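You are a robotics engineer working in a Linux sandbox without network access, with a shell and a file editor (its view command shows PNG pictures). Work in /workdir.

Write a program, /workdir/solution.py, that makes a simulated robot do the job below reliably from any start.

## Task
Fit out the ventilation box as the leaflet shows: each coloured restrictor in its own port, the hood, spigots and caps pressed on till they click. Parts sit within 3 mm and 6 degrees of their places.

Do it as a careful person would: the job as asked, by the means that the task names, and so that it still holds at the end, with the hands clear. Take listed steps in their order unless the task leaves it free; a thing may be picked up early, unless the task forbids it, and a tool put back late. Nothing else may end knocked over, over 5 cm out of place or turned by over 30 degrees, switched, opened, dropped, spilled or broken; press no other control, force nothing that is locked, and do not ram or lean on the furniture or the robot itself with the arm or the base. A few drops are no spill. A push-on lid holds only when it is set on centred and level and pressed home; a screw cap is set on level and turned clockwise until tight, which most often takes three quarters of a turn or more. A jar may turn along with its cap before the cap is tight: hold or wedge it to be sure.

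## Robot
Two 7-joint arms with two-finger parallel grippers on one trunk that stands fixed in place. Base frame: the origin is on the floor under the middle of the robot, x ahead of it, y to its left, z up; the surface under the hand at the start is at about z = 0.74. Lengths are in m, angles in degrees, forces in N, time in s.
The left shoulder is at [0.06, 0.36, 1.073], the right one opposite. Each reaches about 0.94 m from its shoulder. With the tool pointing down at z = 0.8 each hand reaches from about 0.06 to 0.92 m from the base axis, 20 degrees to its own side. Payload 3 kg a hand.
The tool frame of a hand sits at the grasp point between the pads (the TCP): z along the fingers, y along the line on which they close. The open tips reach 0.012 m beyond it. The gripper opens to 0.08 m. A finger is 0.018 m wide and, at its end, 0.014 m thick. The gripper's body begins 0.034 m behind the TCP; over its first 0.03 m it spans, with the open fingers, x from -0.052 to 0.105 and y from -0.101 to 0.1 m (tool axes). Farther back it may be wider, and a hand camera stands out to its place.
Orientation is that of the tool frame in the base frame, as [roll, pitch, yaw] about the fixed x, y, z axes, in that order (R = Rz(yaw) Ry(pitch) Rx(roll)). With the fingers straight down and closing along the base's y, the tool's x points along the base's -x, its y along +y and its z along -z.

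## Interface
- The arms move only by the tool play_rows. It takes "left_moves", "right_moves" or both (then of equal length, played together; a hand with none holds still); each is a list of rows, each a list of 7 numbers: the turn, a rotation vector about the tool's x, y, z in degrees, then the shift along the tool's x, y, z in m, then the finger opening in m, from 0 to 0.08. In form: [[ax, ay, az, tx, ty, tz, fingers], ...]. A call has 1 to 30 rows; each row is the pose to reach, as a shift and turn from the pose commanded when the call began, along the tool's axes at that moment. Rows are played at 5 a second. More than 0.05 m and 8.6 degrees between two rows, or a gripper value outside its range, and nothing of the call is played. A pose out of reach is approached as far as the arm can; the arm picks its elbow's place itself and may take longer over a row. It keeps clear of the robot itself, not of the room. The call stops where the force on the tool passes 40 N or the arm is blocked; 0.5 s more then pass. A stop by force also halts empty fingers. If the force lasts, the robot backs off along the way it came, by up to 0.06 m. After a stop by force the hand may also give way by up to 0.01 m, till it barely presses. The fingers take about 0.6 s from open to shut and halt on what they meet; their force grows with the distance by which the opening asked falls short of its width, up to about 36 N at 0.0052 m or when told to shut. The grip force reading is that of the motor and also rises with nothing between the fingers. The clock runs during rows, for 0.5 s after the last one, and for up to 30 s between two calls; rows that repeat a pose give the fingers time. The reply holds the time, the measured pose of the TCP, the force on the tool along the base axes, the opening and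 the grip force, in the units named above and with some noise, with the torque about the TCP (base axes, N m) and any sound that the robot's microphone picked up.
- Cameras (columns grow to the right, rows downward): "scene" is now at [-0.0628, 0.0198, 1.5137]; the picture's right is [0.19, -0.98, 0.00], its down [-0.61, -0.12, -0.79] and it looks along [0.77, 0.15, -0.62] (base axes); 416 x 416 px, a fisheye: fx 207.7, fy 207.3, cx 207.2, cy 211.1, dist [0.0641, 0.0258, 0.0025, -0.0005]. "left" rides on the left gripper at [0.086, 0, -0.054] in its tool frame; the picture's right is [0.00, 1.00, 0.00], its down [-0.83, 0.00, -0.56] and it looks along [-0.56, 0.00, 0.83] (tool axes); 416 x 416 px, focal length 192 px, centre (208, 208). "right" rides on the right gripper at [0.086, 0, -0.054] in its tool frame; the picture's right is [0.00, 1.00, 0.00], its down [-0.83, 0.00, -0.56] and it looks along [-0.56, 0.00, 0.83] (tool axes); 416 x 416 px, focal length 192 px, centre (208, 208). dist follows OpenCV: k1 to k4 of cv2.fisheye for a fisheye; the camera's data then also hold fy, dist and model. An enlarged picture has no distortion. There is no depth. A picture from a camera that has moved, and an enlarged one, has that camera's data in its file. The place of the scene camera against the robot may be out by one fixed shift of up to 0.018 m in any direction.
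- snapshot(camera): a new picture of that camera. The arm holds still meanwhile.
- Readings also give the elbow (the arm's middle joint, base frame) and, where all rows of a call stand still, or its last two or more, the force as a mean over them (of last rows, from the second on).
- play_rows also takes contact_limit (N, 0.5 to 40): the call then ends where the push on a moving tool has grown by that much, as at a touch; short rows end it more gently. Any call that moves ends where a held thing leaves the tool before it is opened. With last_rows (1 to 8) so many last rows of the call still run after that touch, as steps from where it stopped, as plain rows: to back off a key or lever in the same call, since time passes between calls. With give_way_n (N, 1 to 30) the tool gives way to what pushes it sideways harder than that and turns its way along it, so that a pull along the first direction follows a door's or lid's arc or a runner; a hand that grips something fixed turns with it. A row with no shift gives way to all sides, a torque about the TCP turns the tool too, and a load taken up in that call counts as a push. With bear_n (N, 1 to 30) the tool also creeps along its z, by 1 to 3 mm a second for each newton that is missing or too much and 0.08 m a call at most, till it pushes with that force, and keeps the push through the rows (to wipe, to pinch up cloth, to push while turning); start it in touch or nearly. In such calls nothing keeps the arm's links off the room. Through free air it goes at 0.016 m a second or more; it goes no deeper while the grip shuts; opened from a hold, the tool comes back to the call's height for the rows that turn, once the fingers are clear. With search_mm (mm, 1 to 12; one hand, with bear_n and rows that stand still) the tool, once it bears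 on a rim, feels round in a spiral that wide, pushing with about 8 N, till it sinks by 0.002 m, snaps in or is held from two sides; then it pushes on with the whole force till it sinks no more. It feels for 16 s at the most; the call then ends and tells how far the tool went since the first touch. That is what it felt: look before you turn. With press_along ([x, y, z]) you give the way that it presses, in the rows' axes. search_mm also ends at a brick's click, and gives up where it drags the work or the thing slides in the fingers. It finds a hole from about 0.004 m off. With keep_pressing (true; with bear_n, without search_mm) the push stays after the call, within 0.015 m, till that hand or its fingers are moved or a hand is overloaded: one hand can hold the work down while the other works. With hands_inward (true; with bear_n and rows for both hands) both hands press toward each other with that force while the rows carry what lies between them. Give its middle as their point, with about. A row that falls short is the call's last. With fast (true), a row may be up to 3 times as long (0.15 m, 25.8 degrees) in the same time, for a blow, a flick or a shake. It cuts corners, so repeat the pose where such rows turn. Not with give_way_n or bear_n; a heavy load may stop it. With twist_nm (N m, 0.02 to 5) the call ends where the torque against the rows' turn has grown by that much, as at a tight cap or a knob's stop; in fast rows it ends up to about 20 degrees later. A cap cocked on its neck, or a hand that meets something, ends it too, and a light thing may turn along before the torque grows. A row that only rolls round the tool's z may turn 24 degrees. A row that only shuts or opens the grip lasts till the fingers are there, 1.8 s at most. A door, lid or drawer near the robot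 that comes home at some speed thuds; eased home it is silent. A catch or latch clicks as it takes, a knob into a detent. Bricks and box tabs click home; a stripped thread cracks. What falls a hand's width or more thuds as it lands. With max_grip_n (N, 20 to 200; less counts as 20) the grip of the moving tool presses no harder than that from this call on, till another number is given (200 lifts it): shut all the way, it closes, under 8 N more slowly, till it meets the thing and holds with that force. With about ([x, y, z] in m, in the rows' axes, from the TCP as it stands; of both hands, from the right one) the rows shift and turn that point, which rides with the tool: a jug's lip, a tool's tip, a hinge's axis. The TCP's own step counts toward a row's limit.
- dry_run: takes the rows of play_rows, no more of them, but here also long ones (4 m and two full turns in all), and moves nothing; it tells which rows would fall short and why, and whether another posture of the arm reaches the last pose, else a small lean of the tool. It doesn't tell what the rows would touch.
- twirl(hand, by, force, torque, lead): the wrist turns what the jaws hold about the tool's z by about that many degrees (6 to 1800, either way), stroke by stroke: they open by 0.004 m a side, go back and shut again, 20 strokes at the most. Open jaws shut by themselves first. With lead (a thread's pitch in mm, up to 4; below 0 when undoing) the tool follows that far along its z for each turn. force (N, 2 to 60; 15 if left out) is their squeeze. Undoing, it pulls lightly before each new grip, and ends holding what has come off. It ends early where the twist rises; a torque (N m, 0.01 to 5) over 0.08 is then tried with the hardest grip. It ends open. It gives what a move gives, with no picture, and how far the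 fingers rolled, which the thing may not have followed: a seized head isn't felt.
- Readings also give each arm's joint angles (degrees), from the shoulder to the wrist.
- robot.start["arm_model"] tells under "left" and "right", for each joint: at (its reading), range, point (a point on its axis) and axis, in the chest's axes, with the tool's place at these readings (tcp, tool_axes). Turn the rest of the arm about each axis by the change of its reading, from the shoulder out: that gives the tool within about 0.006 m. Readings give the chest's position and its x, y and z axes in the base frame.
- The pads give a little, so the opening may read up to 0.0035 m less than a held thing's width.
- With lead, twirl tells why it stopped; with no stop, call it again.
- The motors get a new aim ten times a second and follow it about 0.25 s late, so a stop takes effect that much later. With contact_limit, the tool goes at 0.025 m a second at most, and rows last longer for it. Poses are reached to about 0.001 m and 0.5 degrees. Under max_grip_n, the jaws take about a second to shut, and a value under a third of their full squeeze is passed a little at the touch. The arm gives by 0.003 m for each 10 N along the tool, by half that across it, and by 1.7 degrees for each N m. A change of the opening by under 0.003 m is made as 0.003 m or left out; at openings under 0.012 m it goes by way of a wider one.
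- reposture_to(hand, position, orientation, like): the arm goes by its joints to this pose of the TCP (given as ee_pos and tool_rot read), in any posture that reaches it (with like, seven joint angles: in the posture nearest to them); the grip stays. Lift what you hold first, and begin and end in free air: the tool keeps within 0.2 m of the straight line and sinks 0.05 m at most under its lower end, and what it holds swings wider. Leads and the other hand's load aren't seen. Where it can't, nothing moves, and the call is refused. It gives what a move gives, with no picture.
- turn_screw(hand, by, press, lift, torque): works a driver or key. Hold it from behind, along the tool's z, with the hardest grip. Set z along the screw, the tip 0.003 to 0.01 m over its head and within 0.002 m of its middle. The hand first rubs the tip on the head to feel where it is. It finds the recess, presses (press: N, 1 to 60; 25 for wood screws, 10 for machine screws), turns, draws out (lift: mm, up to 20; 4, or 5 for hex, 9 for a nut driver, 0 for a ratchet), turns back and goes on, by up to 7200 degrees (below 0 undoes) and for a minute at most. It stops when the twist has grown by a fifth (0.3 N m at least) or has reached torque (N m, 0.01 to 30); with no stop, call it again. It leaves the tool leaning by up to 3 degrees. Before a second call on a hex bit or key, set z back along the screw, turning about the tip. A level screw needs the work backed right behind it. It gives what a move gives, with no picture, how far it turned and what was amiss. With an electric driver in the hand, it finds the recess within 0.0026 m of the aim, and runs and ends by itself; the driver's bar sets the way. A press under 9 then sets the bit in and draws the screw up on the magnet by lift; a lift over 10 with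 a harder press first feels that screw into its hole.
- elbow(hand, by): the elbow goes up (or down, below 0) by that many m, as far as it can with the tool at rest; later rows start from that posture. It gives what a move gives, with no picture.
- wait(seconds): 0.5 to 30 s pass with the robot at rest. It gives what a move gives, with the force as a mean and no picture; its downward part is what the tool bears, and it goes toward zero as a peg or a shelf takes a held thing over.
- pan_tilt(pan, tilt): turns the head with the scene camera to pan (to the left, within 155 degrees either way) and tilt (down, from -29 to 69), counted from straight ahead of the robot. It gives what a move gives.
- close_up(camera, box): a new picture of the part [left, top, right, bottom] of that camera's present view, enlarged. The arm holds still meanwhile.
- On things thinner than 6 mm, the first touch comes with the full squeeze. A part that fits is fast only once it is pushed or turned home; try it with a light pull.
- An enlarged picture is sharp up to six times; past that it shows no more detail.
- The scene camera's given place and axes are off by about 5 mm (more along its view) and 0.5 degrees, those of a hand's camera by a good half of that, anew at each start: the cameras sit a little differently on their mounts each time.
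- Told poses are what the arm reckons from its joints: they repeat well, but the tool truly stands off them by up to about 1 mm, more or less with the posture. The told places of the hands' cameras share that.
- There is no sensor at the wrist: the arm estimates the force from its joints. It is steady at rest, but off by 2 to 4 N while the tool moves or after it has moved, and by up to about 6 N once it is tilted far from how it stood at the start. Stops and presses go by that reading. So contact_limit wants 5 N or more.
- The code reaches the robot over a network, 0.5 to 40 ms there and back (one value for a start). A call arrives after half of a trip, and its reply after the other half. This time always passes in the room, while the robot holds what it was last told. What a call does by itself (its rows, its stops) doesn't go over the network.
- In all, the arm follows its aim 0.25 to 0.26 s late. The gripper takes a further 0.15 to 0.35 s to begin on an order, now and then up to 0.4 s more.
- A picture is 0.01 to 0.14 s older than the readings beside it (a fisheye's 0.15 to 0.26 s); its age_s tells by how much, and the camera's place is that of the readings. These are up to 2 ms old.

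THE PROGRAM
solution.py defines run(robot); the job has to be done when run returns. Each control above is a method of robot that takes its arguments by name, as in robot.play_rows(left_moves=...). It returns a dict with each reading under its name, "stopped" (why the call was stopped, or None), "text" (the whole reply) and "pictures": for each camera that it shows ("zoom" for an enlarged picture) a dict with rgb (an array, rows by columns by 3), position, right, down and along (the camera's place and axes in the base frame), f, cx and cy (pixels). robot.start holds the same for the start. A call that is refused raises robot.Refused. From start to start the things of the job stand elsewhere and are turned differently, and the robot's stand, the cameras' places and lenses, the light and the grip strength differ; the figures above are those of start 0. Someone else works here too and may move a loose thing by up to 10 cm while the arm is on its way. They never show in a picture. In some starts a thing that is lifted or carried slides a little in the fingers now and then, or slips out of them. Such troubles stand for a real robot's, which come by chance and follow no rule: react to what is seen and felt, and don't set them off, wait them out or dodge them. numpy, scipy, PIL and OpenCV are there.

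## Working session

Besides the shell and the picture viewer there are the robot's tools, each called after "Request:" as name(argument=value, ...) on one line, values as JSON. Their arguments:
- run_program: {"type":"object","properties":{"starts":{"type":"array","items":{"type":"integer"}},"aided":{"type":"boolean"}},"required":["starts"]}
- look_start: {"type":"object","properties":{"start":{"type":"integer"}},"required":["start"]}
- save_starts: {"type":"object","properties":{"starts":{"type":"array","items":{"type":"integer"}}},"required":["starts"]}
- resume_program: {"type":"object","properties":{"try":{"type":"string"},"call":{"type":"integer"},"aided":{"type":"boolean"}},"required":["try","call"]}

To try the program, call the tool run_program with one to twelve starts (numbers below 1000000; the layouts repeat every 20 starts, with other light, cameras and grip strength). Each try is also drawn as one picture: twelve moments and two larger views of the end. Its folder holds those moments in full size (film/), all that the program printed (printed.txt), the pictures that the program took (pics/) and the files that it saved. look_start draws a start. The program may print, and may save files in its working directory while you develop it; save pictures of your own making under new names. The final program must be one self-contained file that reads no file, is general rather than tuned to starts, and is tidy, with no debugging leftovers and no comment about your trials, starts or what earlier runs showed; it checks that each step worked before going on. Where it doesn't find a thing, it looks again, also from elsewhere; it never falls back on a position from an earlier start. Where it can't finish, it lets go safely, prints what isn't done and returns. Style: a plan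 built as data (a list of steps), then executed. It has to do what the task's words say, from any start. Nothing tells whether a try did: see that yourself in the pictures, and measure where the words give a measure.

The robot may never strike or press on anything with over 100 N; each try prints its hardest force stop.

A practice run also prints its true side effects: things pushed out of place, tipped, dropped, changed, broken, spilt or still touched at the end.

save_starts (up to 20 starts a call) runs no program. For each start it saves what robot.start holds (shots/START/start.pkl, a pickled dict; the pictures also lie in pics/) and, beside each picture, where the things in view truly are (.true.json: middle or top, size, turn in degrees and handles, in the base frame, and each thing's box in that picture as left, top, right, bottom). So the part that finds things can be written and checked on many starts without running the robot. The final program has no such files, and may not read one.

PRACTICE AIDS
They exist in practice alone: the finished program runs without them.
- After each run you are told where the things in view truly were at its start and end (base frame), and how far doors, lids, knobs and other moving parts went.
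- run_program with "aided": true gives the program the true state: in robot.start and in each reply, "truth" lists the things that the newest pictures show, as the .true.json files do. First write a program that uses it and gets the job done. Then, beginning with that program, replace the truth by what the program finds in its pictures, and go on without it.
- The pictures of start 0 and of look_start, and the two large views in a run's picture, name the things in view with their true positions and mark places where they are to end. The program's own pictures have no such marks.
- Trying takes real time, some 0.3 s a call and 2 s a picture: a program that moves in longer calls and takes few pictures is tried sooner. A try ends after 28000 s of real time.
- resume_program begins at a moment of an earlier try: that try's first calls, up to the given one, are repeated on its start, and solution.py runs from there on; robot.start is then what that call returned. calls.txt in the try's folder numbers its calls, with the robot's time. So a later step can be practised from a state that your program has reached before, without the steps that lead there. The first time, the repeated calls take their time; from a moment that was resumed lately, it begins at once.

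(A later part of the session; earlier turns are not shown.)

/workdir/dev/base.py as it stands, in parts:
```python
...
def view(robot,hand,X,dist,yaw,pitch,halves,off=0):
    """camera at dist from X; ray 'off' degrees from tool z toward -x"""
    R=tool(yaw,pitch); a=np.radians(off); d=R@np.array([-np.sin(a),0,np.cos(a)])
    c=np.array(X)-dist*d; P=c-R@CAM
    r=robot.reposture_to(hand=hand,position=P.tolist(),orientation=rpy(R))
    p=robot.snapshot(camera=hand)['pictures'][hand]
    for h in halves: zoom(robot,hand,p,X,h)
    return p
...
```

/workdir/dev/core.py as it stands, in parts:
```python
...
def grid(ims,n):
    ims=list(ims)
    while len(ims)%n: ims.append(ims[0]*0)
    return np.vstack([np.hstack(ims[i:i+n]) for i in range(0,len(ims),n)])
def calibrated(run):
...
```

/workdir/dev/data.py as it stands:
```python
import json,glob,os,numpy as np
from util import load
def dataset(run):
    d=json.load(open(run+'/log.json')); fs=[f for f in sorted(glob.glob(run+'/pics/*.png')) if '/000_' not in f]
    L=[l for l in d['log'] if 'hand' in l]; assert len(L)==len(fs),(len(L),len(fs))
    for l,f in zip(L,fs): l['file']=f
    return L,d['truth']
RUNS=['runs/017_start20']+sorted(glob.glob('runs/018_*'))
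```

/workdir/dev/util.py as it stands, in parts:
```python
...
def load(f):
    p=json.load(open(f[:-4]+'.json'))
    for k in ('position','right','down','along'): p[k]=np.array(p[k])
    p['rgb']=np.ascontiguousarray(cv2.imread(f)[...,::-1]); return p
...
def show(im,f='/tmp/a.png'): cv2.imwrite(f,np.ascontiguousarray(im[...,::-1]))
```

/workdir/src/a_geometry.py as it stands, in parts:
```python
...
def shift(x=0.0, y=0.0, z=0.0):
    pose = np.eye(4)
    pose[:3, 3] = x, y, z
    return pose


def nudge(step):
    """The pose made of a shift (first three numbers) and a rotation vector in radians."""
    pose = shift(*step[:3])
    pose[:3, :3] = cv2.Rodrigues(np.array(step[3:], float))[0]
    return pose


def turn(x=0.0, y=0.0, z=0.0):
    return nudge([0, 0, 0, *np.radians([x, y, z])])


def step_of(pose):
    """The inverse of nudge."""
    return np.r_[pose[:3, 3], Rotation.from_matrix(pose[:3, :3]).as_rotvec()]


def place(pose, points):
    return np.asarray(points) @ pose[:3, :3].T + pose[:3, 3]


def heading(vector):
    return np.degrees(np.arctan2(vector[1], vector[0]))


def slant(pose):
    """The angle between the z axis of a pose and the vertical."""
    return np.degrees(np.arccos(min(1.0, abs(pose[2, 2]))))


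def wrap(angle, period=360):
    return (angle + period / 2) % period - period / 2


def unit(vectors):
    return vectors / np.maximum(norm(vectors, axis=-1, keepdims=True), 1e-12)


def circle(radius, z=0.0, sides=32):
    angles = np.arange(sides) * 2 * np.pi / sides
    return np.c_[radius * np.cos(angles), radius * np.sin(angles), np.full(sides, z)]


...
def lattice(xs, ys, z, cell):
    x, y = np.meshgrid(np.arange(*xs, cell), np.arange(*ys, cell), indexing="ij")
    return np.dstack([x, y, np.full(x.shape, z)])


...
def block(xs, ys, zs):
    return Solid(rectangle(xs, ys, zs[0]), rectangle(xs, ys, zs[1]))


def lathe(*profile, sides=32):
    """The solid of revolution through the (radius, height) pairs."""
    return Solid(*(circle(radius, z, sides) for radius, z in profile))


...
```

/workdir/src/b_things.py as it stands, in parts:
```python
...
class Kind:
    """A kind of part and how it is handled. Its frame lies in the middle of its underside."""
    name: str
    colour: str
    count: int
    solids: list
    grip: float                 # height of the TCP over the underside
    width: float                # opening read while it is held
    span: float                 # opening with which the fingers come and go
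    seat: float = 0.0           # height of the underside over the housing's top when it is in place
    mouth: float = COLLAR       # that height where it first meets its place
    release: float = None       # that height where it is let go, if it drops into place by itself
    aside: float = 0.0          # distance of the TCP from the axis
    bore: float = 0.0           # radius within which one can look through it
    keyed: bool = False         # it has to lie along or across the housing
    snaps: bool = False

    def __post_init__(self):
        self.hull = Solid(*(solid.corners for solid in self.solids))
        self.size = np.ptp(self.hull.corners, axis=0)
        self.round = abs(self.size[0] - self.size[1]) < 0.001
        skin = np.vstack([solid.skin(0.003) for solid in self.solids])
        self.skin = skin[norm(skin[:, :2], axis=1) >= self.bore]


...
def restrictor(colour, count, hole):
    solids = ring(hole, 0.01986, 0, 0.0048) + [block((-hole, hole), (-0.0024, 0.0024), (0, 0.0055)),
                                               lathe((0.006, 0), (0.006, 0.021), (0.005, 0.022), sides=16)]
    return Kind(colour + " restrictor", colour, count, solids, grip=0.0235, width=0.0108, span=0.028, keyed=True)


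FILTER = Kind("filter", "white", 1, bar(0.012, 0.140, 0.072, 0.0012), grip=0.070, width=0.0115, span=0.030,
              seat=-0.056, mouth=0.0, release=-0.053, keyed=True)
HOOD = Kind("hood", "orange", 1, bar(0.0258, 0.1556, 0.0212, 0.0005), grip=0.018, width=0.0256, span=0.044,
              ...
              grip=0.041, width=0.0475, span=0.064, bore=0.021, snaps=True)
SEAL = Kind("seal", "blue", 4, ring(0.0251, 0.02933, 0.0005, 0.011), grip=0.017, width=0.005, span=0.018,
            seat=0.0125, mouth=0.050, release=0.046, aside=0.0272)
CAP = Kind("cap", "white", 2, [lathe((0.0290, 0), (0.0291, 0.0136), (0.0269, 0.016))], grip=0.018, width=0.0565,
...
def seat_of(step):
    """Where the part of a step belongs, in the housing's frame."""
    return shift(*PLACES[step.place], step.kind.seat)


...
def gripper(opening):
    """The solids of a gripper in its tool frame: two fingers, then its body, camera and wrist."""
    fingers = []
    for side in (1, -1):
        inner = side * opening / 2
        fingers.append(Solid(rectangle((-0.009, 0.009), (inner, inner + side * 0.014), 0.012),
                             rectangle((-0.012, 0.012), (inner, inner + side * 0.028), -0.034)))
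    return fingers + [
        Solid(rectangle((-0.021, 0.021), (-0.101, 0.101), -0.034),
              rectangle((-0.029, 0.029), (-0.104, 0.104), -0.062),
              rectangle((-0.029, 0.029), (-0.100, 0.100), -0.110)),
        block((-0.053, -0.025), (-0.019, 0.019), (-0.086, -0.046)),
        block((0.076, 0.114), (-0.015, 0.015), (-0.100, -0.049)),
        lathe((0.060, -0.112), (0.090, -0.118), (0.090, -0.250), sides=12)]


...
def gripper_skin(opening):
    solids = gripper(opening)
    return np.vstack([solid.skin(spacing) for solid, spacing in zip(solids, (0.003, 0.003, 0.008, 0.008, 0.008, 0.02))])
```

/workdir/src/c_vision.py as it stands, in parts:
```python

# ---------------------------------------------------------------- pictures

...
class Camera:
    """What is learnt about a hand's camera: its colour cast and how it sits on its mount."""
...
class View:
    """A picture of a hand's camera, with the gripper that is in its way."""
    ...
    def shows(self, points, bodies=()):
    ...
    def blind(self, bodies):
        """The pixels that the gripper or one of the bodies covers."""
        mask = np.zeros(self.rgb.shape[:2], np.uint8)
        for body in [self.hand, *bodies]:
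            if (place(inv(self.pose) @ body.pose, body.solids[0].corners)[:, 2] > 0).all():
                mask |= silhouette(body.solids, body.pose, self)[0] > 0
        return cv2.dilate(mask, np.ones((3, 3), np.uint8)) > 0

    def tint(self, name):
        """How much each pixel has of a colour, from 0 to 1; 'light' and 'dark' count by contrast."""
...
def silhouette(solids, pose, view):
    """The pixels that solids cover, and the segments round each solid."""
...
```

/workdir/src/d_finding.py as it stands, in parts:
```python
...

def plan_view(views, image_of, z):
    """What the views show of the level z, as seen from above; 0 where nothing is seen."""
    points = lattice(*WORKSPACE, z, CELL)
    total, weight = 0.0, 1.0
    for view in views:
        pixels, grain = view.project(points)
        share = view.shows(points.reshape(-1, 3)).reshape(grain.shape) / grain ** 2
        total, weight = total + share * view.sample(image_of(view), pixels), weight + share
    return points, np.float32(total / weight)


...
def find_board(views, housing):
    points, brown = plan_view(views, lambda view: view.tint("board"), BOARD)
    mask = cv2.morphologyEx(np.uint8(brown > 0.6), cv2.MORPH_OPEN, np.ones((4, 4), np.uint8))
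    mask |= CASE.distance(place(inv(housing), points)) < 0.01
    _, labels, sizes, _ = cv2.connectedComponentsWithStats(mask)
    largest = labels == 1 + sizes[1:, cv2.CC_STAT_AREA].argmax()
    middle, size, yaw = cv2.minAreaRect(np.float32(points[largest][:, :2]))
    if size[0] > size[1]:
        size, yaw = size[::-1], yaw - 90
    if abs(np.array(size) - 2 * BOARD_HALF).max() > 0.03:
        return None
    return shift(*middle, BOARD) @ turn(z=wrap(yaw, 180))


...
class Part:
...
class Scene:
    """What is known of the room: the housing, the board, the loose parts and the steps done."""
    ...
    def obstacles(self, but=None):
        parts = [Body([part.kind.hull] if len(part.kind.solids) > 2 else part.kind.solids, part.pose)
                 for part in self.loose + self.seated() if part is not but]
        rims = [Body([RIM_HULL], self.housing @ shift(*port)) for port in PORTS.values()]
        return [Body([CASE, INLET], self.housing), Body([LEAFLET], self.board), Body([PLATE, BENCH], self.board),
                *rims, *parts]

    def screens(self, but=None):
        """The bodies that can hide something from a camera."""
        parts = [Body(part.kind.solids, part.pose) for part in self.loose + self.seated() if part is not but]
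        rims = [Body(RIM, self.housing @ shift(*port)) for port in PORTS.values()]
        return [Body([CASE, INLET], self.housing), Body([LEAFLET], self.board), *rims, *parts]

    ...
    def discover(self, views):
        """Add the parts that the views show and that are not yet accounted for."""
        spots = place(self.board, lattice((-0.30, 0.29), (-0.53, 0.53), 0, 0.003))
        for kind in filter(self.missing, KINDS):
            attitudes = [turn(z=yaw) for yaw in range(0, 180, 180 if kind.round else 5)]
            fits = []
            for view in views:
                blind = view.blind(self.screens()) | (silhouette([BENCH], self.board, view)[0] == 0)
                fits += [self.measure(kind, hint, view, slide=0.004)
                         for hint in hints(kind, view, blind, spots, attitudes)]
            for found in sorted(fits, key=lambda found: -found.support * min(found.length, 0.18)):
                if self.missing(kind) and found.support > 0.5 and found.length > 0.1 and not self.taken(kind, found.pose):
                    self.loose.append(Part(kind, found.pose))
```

```bash
cd /workdir; python - <<'E'
p='src/d_finding.py'; s=open(p).read()
s=s.replace('''                blind = view.blind(self.screens()) | (silhouette([BENCH], self.board, view)[0] == 0)
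''','''                blind = view.blind(self.screens())
                if kind.colour == "white":
                    blind |= silhouette([BENCH], self.board, view)[0] == 0
''')
open(p,'w').write(s)
E
cat > src/e_hands.py <<'E'


# ---------------------------------------------------------------- the hands

DOWN = turn(y=180)          # the tool pointing down, with its camera on the robot's side
OPEN = 0.08
REACH, TWIST = 0.708, 150   # how far the wrist may be from the shoulder, and turned from its middle


class Trouble(Exception):
    """Something went wrong that another attempt may mend."""


def at_height(pose, z):
    return shift(z=z - pose[2, 3]) @ pose


def drawn_back(pose, distance):
    return pose @ shift(z=-distance)


class Hand:
    def __init__(self, robot, side):
        self.robot, self.side = robot, side
        self.sign = 1 if side == "left" else -1
        self.shoulder = np.array(robot.start["chest position"]) + robot.start["arm_model"][side]["point"][1]
        self.rest = shift(0.33, self.sign * 0.55, 1.06) @ DOWN
        self.camera = Camera()
        self.opening = OPEN
        self.held = self.grip = None        # the kind of part in the fingers, and the TCP's pose in its frame
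        self.read(robot.start)

    def read(self, reply):
        self.pose = shift(*reply[self.side + "_ee_pos"])
        self.pose[:3, :3] = Rotation.from_euler("xyz", reply[self.side + "_tool_rot"], degrees=True).as_matrix()
        self.force = np.array(reply[self.side + "_ft_force"])
        self.width = reply[self.side + "_grip_width"]
        self.stopped = reply["stopped"]
        self.snapped = "snap" in str(reply.get("heard"))

    def bearing(self, pose):
        return heading(pose[:3, 3] - self.shoulder)

    def twist(self, pose):
        """How far the last joint is from the middle of its range."""
        return wrap(self.sign * (heading(-pose[:, 0]) - self.bearing(pose)) + 45)

    def stretch(self, pose):
        """How far the wrist is from the shoulder."""
        wrist = drawn_back(pose, 0.207)[:3, 3] - self.shoulder
        return np.hypot(norm(wrist[:2]) - 0.088, wrist[2])

    def reaches(self, pose):
        return 0.16 < self.stretch(pose) < REACH and abs(self.twist(pose)) < TWIST

    def skin(self, opening):
        """Points on the gripper and what it holds, in the tool frame."""
        points = gripper_skin(round(opening, 3))
        return points if self.held is None else np.vstack([points, place(inv(self.grip), self.held.skin[::4])])

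    def line(self, start, goal, pace=0.04):
        """Poses along a straight line, turning the way round that the wrist allows."""
        spin = self.sign * (self.twist(goal) - self.twist(start)) + self.bearing(goal) - self.bearing(start)
        travel = goal[:3, 3] - start[:3, 3]
        tilt = step_of(inv(turn(z=spin) @ start) @ goal)[3:]
        count = int(max(norm(travel) / pace, (abs(spin) + np.degrees(norm(tilt))) / 8)) + 1
        return [shift(*start[:3, 3] + share * travel) @ turn(z=share * spin) @ shift(*-start[:3, 3]) @ start
                @ nudge([0, 0, 0, *share * tilt]) for share in np.arange(1, count + 1) / count]

    def play(self, poses, **options):
        steps = [step_of(inv(self.pose) @ pose) for pose in poses]
        rows = [[*np.degrees(step[3:]).tolist(), *step[:3].tolist(), self.opening] for step in steps]
        try:
            self.read(self.robot.play_rows(**{self.side + "_moves": rows}, **options))
        except self.robot.Refused as refusal:
            raise Trouble(f"a move was refused ({refusal})") from refusal
        if self.held is not None and self.width < self.held.width - 0.003:
            kind, self.held = self.held, None
            raise Trouble(f"the {kind.name} slipped out of the fingers")

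    def move(self, goal, pace=0.04):
        poses = self.line(self.pose, goal, pace)
        for first in range(0, len(poses), 20):
            self.play(poses[first:first + 20])
            if self.stopped:
                raise Trouble(f"the {self.side} hand was stopped: {self.stopped}")
        miss = step_of(inv(goal) @ self.pose)
        if norm(miss[:3]) > 0.008 or np.degrees(norm(miss[3:])) > 4:
            raise Trouble(f"the {self.side} hand fell short")

    def settle(self, goal, tolerance=0.0004):
        """Go to a pose nearby and correct what is left of the error."""
        self.move(goal, 0.015)
        for _ in range(4):
            miss = step_of(inv(self.pose) @ goal)
            if norm(miss[:2]) < tolerance and np.degrees(norm(miss[3:])) < 0.5:
                return
            self.play([self.pose @ nudge(0.7 * miss)])

    def feel(self, goal, limit=7):
        """Go slowly towards a pose until something is touched. Returns how far short of it the hand is."""
        self.play(self.line(self.pose, goal, 0.005), contact_limit=limit)
        return (inv(self.pose) @ goal)[2, 3]

    def set_fingers(self, opening):
        self.opening = opening
        self.play([self.pose] * 2)

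    def press(self, most=36):
        """Push down in small steps, easing off any side load, until a snap is heard. Returns whether it was."""
        rest, pushed = self.force, np.zeros(3)
        inward = unit((self.shoulder - self.pose[:3, 3]) * (1, 1, 0))
        snapped = self.snapped
        while not snapped and self.force[2] < most - 2 and pushed[2] > -0.03:
            depth = np.clip((most - self.force[2]) * 0.0005, 0.001, 0.005)
            step = 0.00012 * (self.force - rest) * (1, 1, 0) + depth * (0.16 * inward - (0, 0, 1))
            self.play([shift(*share * step) @ self.pose for share in (0.5, 1, 1)])
            snapped, pushed = self.snapped, pushed + step
            if self.stopped:
                return snapped
        self.play([shift(*-share * pushed) @ self.pose for share in (0.5, 0.9)])
        return snapped

    def view_of(self, picture):
        return View(picture, self.camera, Body(gripper(round(self.width, 3))[:3], self.pose))

    def look(self, points=None):
        """A picture of the hand's camera, enlarged to the points if there are any."""
        if points is None:
            return self.view_of(self.robot.snapshot(camera=self.side)["pictures"][self.side])
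        local = place(inv(self.pose @ MOUNT @ self.camera.error), points)
        pixels = 208 + 192 * local[:, :2] / local[:, 2:].clip(0.01)
        side = int(np.clip(1.1 * np.ptp(pixels, axis=0).max() + 30, 80, 416))
        left, top = np.clip((pixels.min(0) + pixels.max(0) - side) / 2, 0, 416 - side).astype(int).tolist()
        reply = self.robot.close_up(camera=self.side, box=[left, top, left + side, top + side])
        return self.view_of(reply["pictures"]["zoom"])
E
python - <<'E'
p='/workdir/src/e_hands.py'; s=open(p).read()
s=s.replace('''OPEN = 0.08
''','''MOUNT = shift(0.086, 0, -0.054) @ turn(y=-34) @ turn(z=90)      # the camera in the tool frame
OPEN = 0.08
''')
open(p,'w').write(s)
E
cat > src/f_planning.py <<'E'


# ---------------------------------------------------------------- choosing grips and ways

TRANSIT, HIGH = 0.94, 1.06      # heights of the TCP on its way: over the housing, and over the leaflet too
Choice = namedtuple("Choice", "cost hand part grip goal")


def grips_of(kind):
    """Poses of the TCP in a part's frame in which the part can be held."""
    angles = range(0, 360, 10) if kind.round else (90, 270)
    return [turn(z=angle) @ shift(0, kind.aside, kind.grip) @ DOWN for angle in angles]


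def alike(kind, pose):
    """The poses in which a part fills the same place."""
    return [pose @ turn(z=angle) for angle in range(0, 360, 180 if kind.keyed else 10)]


class Planner:
    """Weighs poses of the hands in a scene that stands still."""

    def __init__(self, scene):
        self.scene = scene
        self.known = {}

    def cost(self, hand, pose, opening, but=None):
        """How awkward a pose is; infinite if it is out of reach or the gripper would touch something."""
        if not (hand.reaches(pose) and hand.reaches(at_height(pose, TRANSIT))):
            return np.inf
        key = (pose.round(5) + 0.0).tobytes(), opening
        if key not in self.known:
            gaps = self.scene.gaps(place(pose, gripper_skin(opening)), but)
            self.known[key] = np.exp(-gaps / 0.004).sum() if gaps.min() > 0.001 else np.inf
        return self.known[key] + 0.2 * (hand.twist(pose) / TWIST) ** 4 + 0.3 * (hand.stretch(pose) / REACH) ** 20

    def placing(self, hand, kind, grip, target, but=None, start=None):
        """The cost and the pose of the part with which the hand best sets it at the target."""
        def cost(pose):
            turning = 0 if start is None else abs(hand.twist(pose @ grip) - hand.twist(start))
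            return self.cost(hand, pose @ grip, kind.span, but) + turning / 2000
        return min(((cost(pose), pose) for pose in alike(kind, target)), key=lambda pair: pair[0])

    def taking(self, hand, part, target):
        """The best way for a hand to take a part and set it at the target, if there is a target."""
        best = Choice(np.inf, hand, part, None, None)
        for grip in grips_of(part.kind):
            pose = part.pose @ grip
            cost = self.cost(hand, pose, part.kind.span, part) + abs(hand.twist(pose) - hand.twist(hand.pose)) / 2000
            if cost < best.cost:
                more, goal = (0, None) if target is None else self.placing(hand, part.kind, grip, target, part)
                if cost + more < best.cost:
                    best = Choice(cost + more, hand, part, grip, goal)
        return best

    def free_spots(self, hands, kind, near, but=None):
        """Poses on the board with room for a part that all the hands reach, the nearest first."""
        spots = place(self.scene.board, lattice((-0.215, 0.22), (-0.38, 0.39), 0, 0.02)).reshape(-1, 3)
        spots = [shift(*spot) for spot in spots[norm(spots - near, axis=1).argsort()]]
        room = circle(kind.size[1] / 2 + 0.03, 0.004, 16)
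        room = np.vstack([room, room * (0.5, 0.5, 1), room + (0, 0, 0.05)])
        for spot in spots:
            if all(0.25 < hand.stretch(at_height(spot, TRANSIT) @ DOWN) < REACH - 0.03 for hand in hands):
                if self.scene.gaps(place(spot, room), but).min() > 0.003:
                    yield spot

    def way(self, hand, goal):
        """The corners of a way to the goal that keeps clear of everything."""
        if norm((goal - hand.pose)[:2, 3]) < 0.015 and abs(hand.twist(goal) - hand.twist(hand.pose)) < 12:
            return [goal]
        skin = hand.skin(hand.opening)[::3]
        for height in (TRANSIT, HIGH):
            start, end = (at_height(pose, max(height, min(pose[2, 3], other[2, 3])))
                          for pose, other in ((hand.pose, goal), (goal, hand.pose)))
            if goal[2, 3] > height:
                end = goal
            if hand.pose[2, 3] > height - 0.005:
                start = hand.pose
            if all(self.scene.gaps(place(pose, skin)).min() > 0.012 for pose in hand.line(start, end)):
                break
        corners = [hand.pose, start, end, goal]
        return [pose for last, pose in zip(corners, corners[1:]) if not np.allclose(last, pose, atol=0.002)] or [goal]
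E
python - <<'E'
p='/workdir/src/f_planning.py'; s=open(p).read()
a=s.index("            start, end = (at_height"); b=s.index("            if all(self.scene.gaps(place(pose, skin))")
s=s[:a]+'''            start, end = (at_height(pose, max(height, pose[2, 3])) for pose in (hand.pose, goal))
'''+s[b:]
open(p,'w').write(s)
E
cat > /tmp/t11.py <<'E'
import sys; sys.path.insert(0,'dev')
from core import *
import pickle
class R: start=pickle.load(open('shots/0/start.pkl','rb'))
hands=[Hand(R,'left'),Hand(R,'right')]
p=R.start['pictures']['left']; print(np.round(inv(hands[0].pose@MOUNT)@hands[0].view_of(p).told,3))
for run in RUNS:
    L,T,cams,H=calibrated(run); V=[l['view'] for l in L if l['tag'] in('over','cal')]
    f=run+'/scene.pkl'
    S=Scene(); S.housing=H; S.board=find_board(V,H)
    if os.path.exists(f): S.loose=[Part(KINDS[i],p) for i,p in pickle.load(open(f,'rb'))]
    else: S.discover(V); pickle.dump([(KINDS.index(p.kind),p.pose) for p in S.loose],open(f,'wb'))
    t=time.time(); out=[]
    for st in STEPS:
        P=Planner(S); tg=S.housing@seat_of(st)
        C=[P.taking(h,p,tg) for h in hands for p in S.loose if p.kind is st.kind]
        if not C: out.append(st.kind.name[:3]+':none'); S.done.append(st); continue
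        c=min(C,key=lambda c:c.cost)
        if c.cost==np.inf:
            c=min([P.taking(h,p,None) for h in hands for p in S.loose if p.kind is st.kind],key=lambda c:c.cost)
            out.append('%s:RELAY(%s%.1f,%s)'%(st.kind.name[:3],c.hand.side[0],c.cost,'/'.join('%.1f'%min(P.placing(h,st.kind,g,tg)[0] for g in grips_of(st.kind)) for h in hands)))
        else: out.append('%s:%s%.1f'%(st.kind.name[:3],c.hand.side[0],c.cost))
        S.loose.remove(c.part); S.done.append(st)
    print(run[-2:],round(time.time()-t),' '.join(out))
E
python /tmp/t11.py
```

```text
[[ 1.   -0.   -0.   -0.  ]
 [ 0.    1.    0.01 -0.  ]
 [ 0.   -0.01  1.    0.  ]
 [ 0.    0.    0.    1.  ]]Traceback (most recent call last):
  File "/tmp/t11.py", line 12, in <module>
    else: S.discover(V); pickle.dump([(KINDS.index(p.kind),p.pose) for p in S.loose],open(f,'wb'))
          ~~~~~~~~~~^^^
  File "/workdir/src/d_finding.py", line 159, in discover
    spots = place(self.board, lattice((-0.30, 0.29), (-0.53, 0.53), 0, 0.003))
  File "/workdir/src/a_geometry.py", line 45, in place
    return np.asarray(points) @ pose[:3, :3].T + pose[:3, 3]
                                ~~~~^^^^^^^^
TypeError: 'NoneType' object is not subscriptable
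```

```bash
cd /workdir; python - <<'E'
p='src/d_finding.py'; s=open(p).read()
s=s.replace("def plan_view(views, image_of, z):","def plan_view(views, image_of, z, screens=()):").replace("view.shows(points.reshape(-1, 3)).reshape","view.shows(points.reshape(-1, 3), screens).reshape")
s=s.replace('''view.tint("board"), BOARD)''','''view.tint("board"), BOARD, [Body([CASE, INLET], housing)])''')
open(p,'w').write(s)
E
python /tmp/t11.py
```

```text
[[ 1.   -0.   -0.   -0.  ]
 [ 0.    1.    0.01 -0.  ]
 [ 0.   -0.01  1.    0.  ]
 [ 0.    0.    0.    1.  ]]
20 6 fil:l0.8 hoo:l0.6 gre:l0.9 yel:r0.9 yel:l1.4 red:RELAY(linf,0.6/inf) spi:l0.2 spi:r0.2 spi:r0.1 spi:RELAY(r1.2,0.0/inf) sea:RELAY(r0.3,inf/inf) sea:RELAY(r0.3,inf/inf) sea:RELAY(r0.4,inf/inf) sea:RELAY(r0.4,inf/inf) cap:l0.8 cap:l0.7
32 6 fil:l0.7 hoo:RELAY(linf,0.3/0.3) gre:l0.7 yel:r0.7 yel:r1.6 red:l0.7 spi:r0.1 spi:r0.0 spi:r0.2 spi:r0.3 sea:RELAY(r0.3,inf/inf) sea:RELAY(r0.3,inf/inf) sea:RELAY(r0.4,inf/inf) sea:RELAY(r0.3,inf/inf) cap:l0.7 cap:RELAY(linf,0.4/0.4)
35 6 fil:l0.9 hoo:RELAY(linf,0.3/inf) gre:l0.7 yel:l0.9 yel:l1.0 red:l0.7 spi:l0.1 spi:l0.3 spi:l0.1 spi:RELAY(r0.0,0.0/inf) sea:RELAY(r0.3,inf/inf) sea:RELAY(r0.3,inf/inf) sea:RELAY(r0.3,inf/inf) sea:RELAY(r0.5,inf/inf) cap:l0.7 cap:RELAY(l0.3,inf/inf)
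43 7 fil:RELAY(l0.2,inf/inf) hoo:RELAY(l0.3,inf/inf) gre:l0.9 yel:l0.7 yel:l0.7 red:l0.8 spi:l0.2 spi:l0.1 spi:l0.2 spi:l0.3 sea:RELAY(l0.3,inf/inf) sea:RELAY(r0.4,inf/inf) sea:RELAY(r0.4,inf/inf) sea:RELAY(r0.4,inf/inf) cap:l0.7 cap:l0.8
47 7 fil:l0.7 hoo:l0.7 gre:l0.8 yel:l0.9 yel:l1.4 red:l1.6 spi:l0.1 spi:r0.0 spi:l0.2 spi:r0.2 sea:RELAY(r0.3,inf/inf) sea:RELAY(r0.3,inf/inf) sea:RELAY(r0.3,inf/inf) sea:RELAY(r0.4,inf/inf) cap:l1.3 cap:RELAY(linf,0.4/0.4)
51 7 fil:l0.8 hoo:l0.6 gre:l0.7 yel:l0.8 yel:l0.7 red:RELAY(linf,0.6/0.7) spi:l0.1 spi:l0.1 spi:l0.1 spi:r0.2 sea:RELAY(r0.3,inf/inf) sea:RELAY(r0.3,inf/inf) sea:RELAY(r0.3,inf/inf) sea:RELAY(r0.3,inf/inf) cap:l0.7 cap:RELAY(l0.8,inf/inf)
62 6 fil:l0.7 hoo:l0.6 gre:l0.8 yel:l0.7 yel:RELAY(linf,0.6/0.6) red:l0.7 spi:l0.1 spi:l0.1 spi:r0.1 spi:r0.4 sea:RELAY(r0.3,inf/inf) sea:RELAY(r0.3,inf/inf) sea:RELAY(r0.4,inf/inf) sea:RELAY(r0.6,inf/inf) cap:l0.7 cap:l0.7
73 6 fil:l0.7 hoo:l0.5 gre:l0.7 yel:r0.7 yel:l0.7 red:l0.7 spi:l0.1 spi:r0.1 spi:r0.1 spi:r0.3 sea:RELAY(r0.3,inf/inf) sea:RELAY(r0.3,inf/inf) sea:RELAY(r0.4,inf/inf) sea:RELAY(r0.5,inf/inf) cap:l0.7 cap:l0.7
84 5 fil:l0.7 hoo:l0.7 gre:r0.7 yel:r0.7 yel:r1.5 red:l0.7 spi:r0.1 spi:r0.1 spi:r0.4 spi:none sea:RELAY(r0.3,inf/inf) sea:RELAY(r0.3,inf/inf) sea:RELAY(r0.4,inf/inf) sea:RELAY(r0.3,inf/inf) cap:l0.7 cap:l1.7
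```

```bash
cd /workdir; cat > /tmp/t12.py <<'E'
import sys; sys.path.insert(0,'dev')
from core import *
import pickle
def draw(S,k=1000):
    im=np.full((480,660,3),255,'u1')
    def px(P): return np.int32(np.c_[330-(P[:,1]-S.board[1,3])*600,210-(P[:,0]-S.board[0,3])*600])
    for b in S.obstacles():
        for s in b.solids: cv2.polylines(im,[cv2.convexHull(px(place(b.pose,s.corners)))],True,(0,0,0))
    for p in S.loose: cv2.putText(im,p.kind.name[:3],tuple(px(p.pose[None,:3,3])[0]-(12,-3)),0,.4,(255,0,0))
    return im
ims=[]
for run in RUNS:
    L,T,cams,H=calibrated(run); V=[l['view'] for l in L if l['tag'] in('over','cal')]
    S=Scene(); S.housing=H; S.board=find_board(V,H); S.loose=[Part(KINDS[i],p) for i,p in pickle.load(open(run+'/scene.pkl','rb'))]
    im=draw(S); cv2.putText(im,run[-2:],(5,20),0,.7,(0,0,255)); ims.append(im[:420])
show(grid(ims,3))
E
python /tmp/t12.py
```

```text
(no output)
```

View /tmp/a.png

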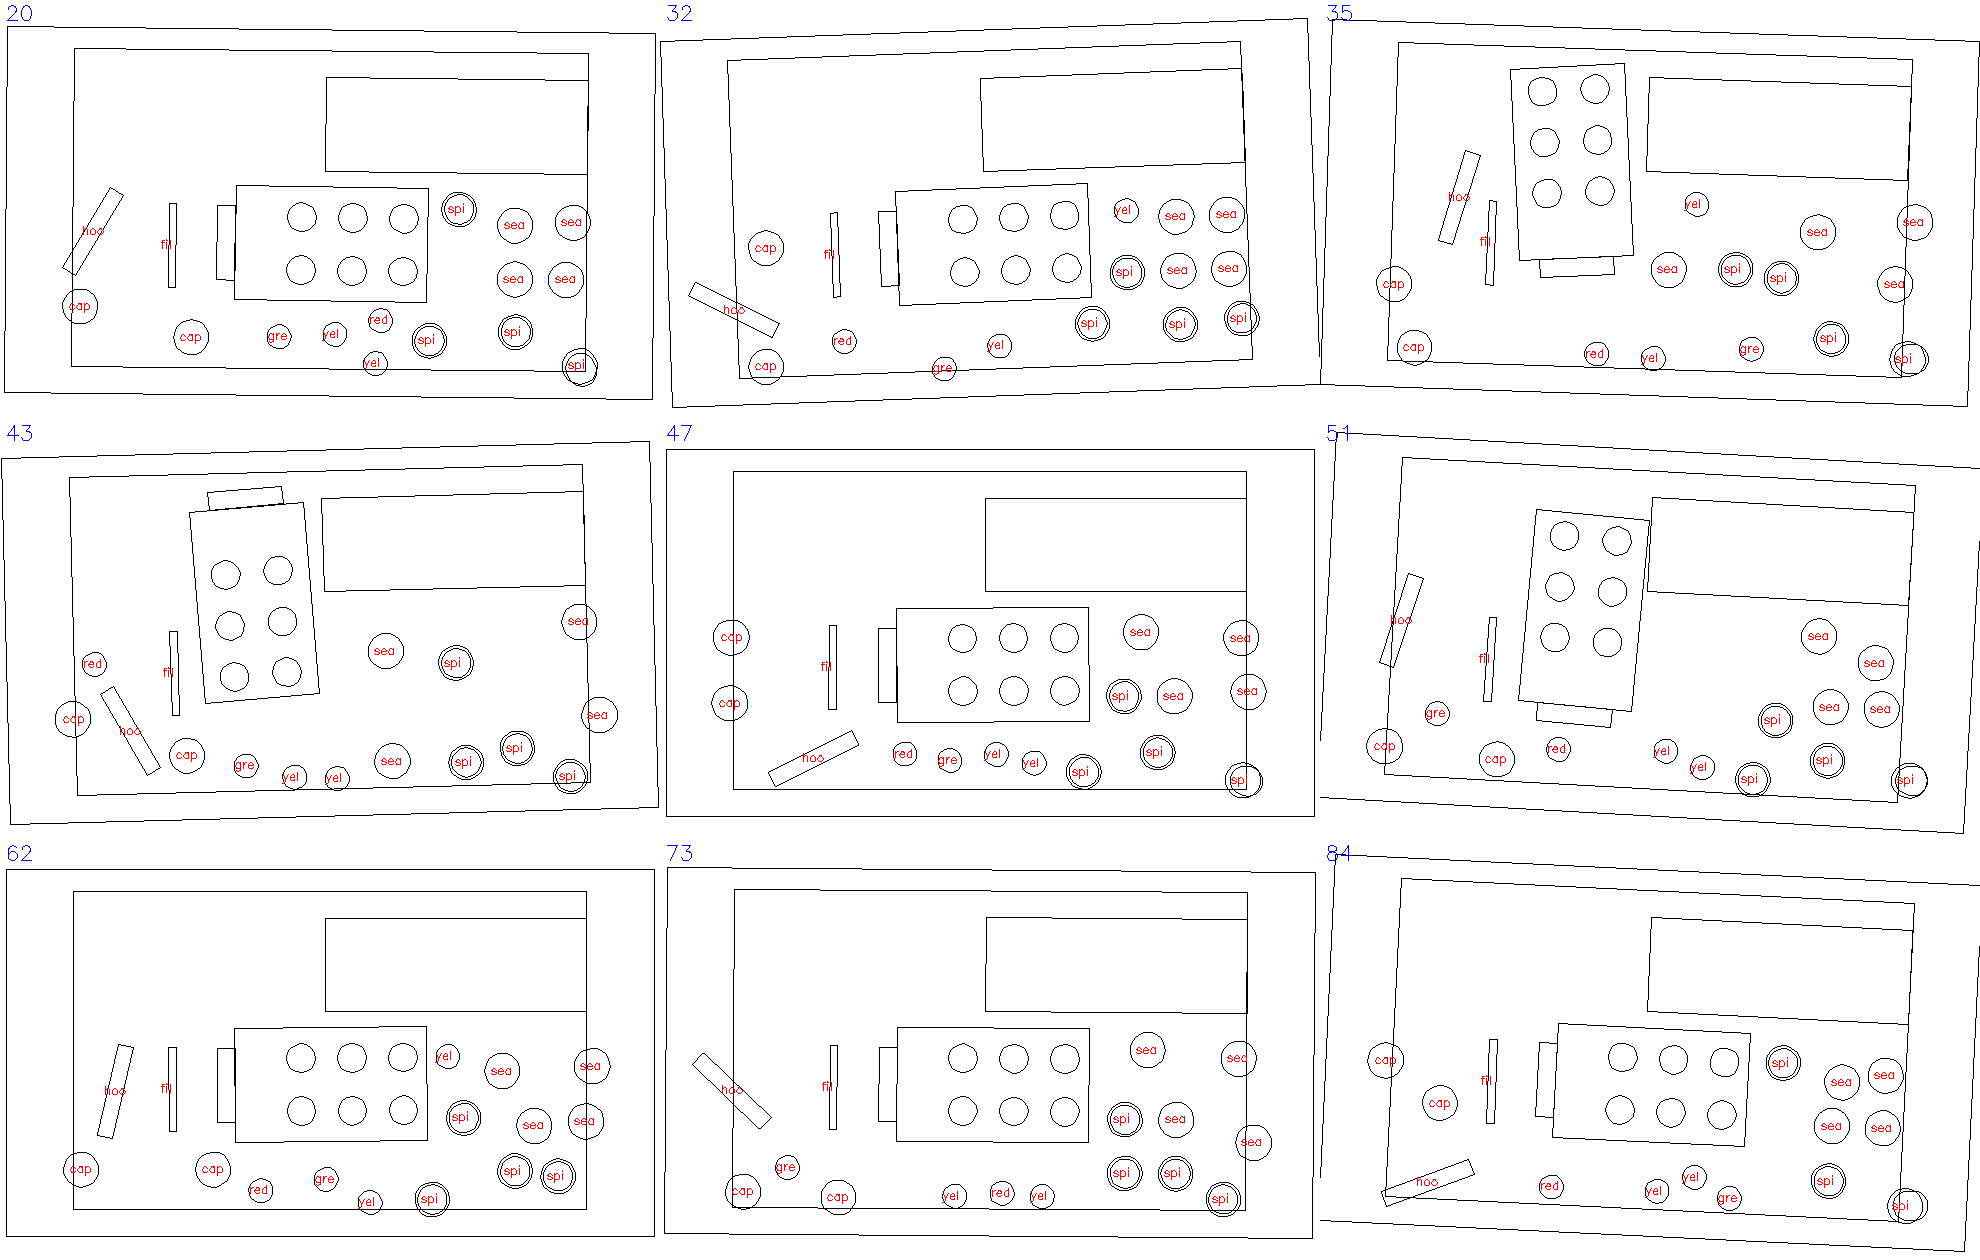

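```bash
cd /workdir; python - <<'E'
p='src/b_things.py'; s=open(p).read()
s=s.replace('''        lathe((0.060, -0.112), (0.090, -0.118), (0.090, -0.250), sides=12)]''','''        block((-0.035, 0.035), (-0.092, 0.092), (-0.160, -0.110)),
        lathe((0.057, -0.110), (0.057, -0.270), sides=12)]''')
s=s.replace('''    solids = gripper(opening)
    return np.vstack([solid.skin(spacing) for solid, spacing in zip(solids, (0.003, 0.003, 0.008, 0.008, 0.008, 0.02))])
''','''    spacings = 0.003, 0.003, 0.008, 0.008, 0.008, 0.016, 0.016
    return np.vstack([solid.skin(spacing) for solid, spacing in zip(gripper(opening), spacings)])
''')
s=s.replace("    release: float = None       # that height where it is let go, if it drops into place by itself","    drop: float = 0.0           # how far it falls into place by itself once it is let go")
s=s.replace("release=-0.053","drop=0.003").replace("release=0.046","drop=0.0335").replace("grip=0.017, width=0.005","grip=0.018, width=0.005")
s=s.replace("span=0.028, keyed=True)","span=0.028,\n                drop=0.002, keyed=True)")
open(p,'w').write(s)
p='src/f_planning.py'; s=open(p).read()
a=s.index("def grips_of"); b=s.index("def alike")
s=s[:a]+'''def grips_of(kind):
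    """Poses of the TCP in a part's frame in which the part can be held, each with its cost, the plainest first."""
    angles, offsets = (range(0, 360, 10), [0]) if kind.round else ((90, 270), (0, -0.025, 0.025, -0.05, 0.05))
    grips = [(abs(lean) / 12 + abs(offset) / 0.03,
              turn(z=angle) @ shift(offset, kind.aside, kind.grip + abs(lean) * 0.0001) @ turn(y=lean) @ DOWN)
             for angle in angles for offset in offsets for lean in (0, -14, 14, -26, 26)]
    return sorted(grips, key=lambda grip: grip[0])


'''+s[b:]
a=s.index("    def taking"); b=s.index("    def free_spots")
s=s[:a]+'''    def taking(self, hand, part, target, bound=np.inf):
        """The best way for a hand to take a part and set it at the target, if there is a target."""
        best = Choice(bound, hand, part, None, None)
        for cost, grip in grips_of(part.kind):
            if cost >= best.cost:
                break
            pose = part.pose @ grip
            cost += self.cost(hand, pose, part.kind.span, part) + abs(hand.twist(pose) - hand.twist(hand.pose)) / 2000
            if cost < best.cost:
                more, goal = (0, None) if target is None else self.placing(hand, part.kind, grip, target, part)
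                if cost + more < best.cost:
                    best = Choice(cost + more, hand, part, grip, goal)
        return best

'''+s[b:]
open(p,'w').write(s)
p='/tmp/t11.py'; s=open(p).read()
s=s.replace("tg=S.housing@seat_of(st)","tg=S.housing@seat_of(st)@shift(z=st.kind.drop)").replace("P.placing(h,st.kind,g,tg)[0] for g in","P.placing(h,st.kind,g,tg)[0]+c_ for c_,g in")
s=s.replace("else: out.append('%s:%s%.1f'%(st.kind.name[:3],c.hand.side[0],c.cost))","else: out.append('%s:%s%.1f%s'%(st.kind.name[:3],c.hand.side[0],c.cost,'L%.0f'%slant(c.grip) if slant(c.grip)>1 else ''))")
s=s.replace("print(np.round(inv","(np.round(inv")
open(p,'w').write(s)
E
python /tmp/t11.py
```

```text
20 14 fil:l0.4 hoo:l0.6 gre:l0.7 yel:r0.7 yel:l1.2 red:l2.6L14 spi:l0.2 spi:r0.2 spi:r0.1 spi:r2.0L14 sea:l2.3L14 sea:r1.0 sea:r0.9 sea:r1.1 cap:l0.8 cap:l0.7
32 11 fil:l0.4 hoo:l2.8 gre:l0.5 yel:r0.5 yel:r1.4 red:l0.5 spi:r0.1 spi:r0.0 spi:r0.2 spi:r0.3 sea:r0.9 sea:r0.9 sea:r0.9 sea:r0.9 cap:l0.7 cap:l1.8L14
35 21 fil:l0.5 hoo:l2.7 gre:l0.5 yel:l0.7 yel:l0.7 red:l0.5 spi:l0.1 spi:l0.3 spi:l0.1 spi:l1.3L14 sea:l1.0 sea:l1.2 sea:l1.2 sea:r2.4L14 cap:l0.7 cap:l2.9L14
43 31 fil:RELAY(l0.2,inf/inf) hoo:RELAY(l0.3,inf/inf) gre:l0.6 yel:l0.5 yel:l0.5 red:l0.6 spi:l0.2 spi:l0.1 spi:l0.2 spi:l0.3 sea:l1.0 sea:l1.0 sea:RELAY(r0.3,0.6/inf) sea:RELAY(r0.3,0.7/inf) cap:l0.7 cap:l0.8
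47 14 fil:l0.4 hoo:l0.7 gre:l0.5 yel:l0.7 yel:l1.2 red:l1.4 spi:l0.1 spi:r0.0 spi:l0.2 spi:r0.2 sea:r0.9 sea:r0.9 sea:r0.9 sea:r0.9 cap:l1.3 cap:l2.7L14
51 20 fil:l0.4 hoo:l0.6 gre:l0.5 yel:l0.6 yel:l0.5 red:l1.8L14 spi:l0.1 spi:l0.1 spi:l0.1 spi:r0.2 sea:l0.9 sea:l1.1 sea:l1.1 sea:r0.9 cap:l0.7 cap:l1.6
62 13 fil:l0.4 hoo:l0.6 gre:l0.6 yel:l0.5 yel:r3.8L14 red:l0.5 spi:l0.1 spi:l0.1 spi:r0.1 spi:r0.4 sea:l0.9 sea:r0.8 sea:r0.9 sea:r1.2 cap:l0.7 cap:l0.7
73 8 fil:l0.4 hoo:l0.5 gre:l0.5 yel:r0.5 yel:l0.5 red:l0.5 spi:l0.1 spi:r0.1 spi:r0.1 spi:r0.3 sea:r0.9 sea:r0.9 sea:r1.0 sea:r1.0 cap:l0.7 cap:l0.7
84 8 fil:l0.4 hoo:l0.7 gre:r0.5 yel:r0.5 yel:r1.2 red:l0.5 spi:r0.1 spi:r0.1 spi:r0.4 spi:none sea:r0.9 sea:r0.9 sea:r0.9 sea:r0.9 cap:l0.7 cap:l1.7
```

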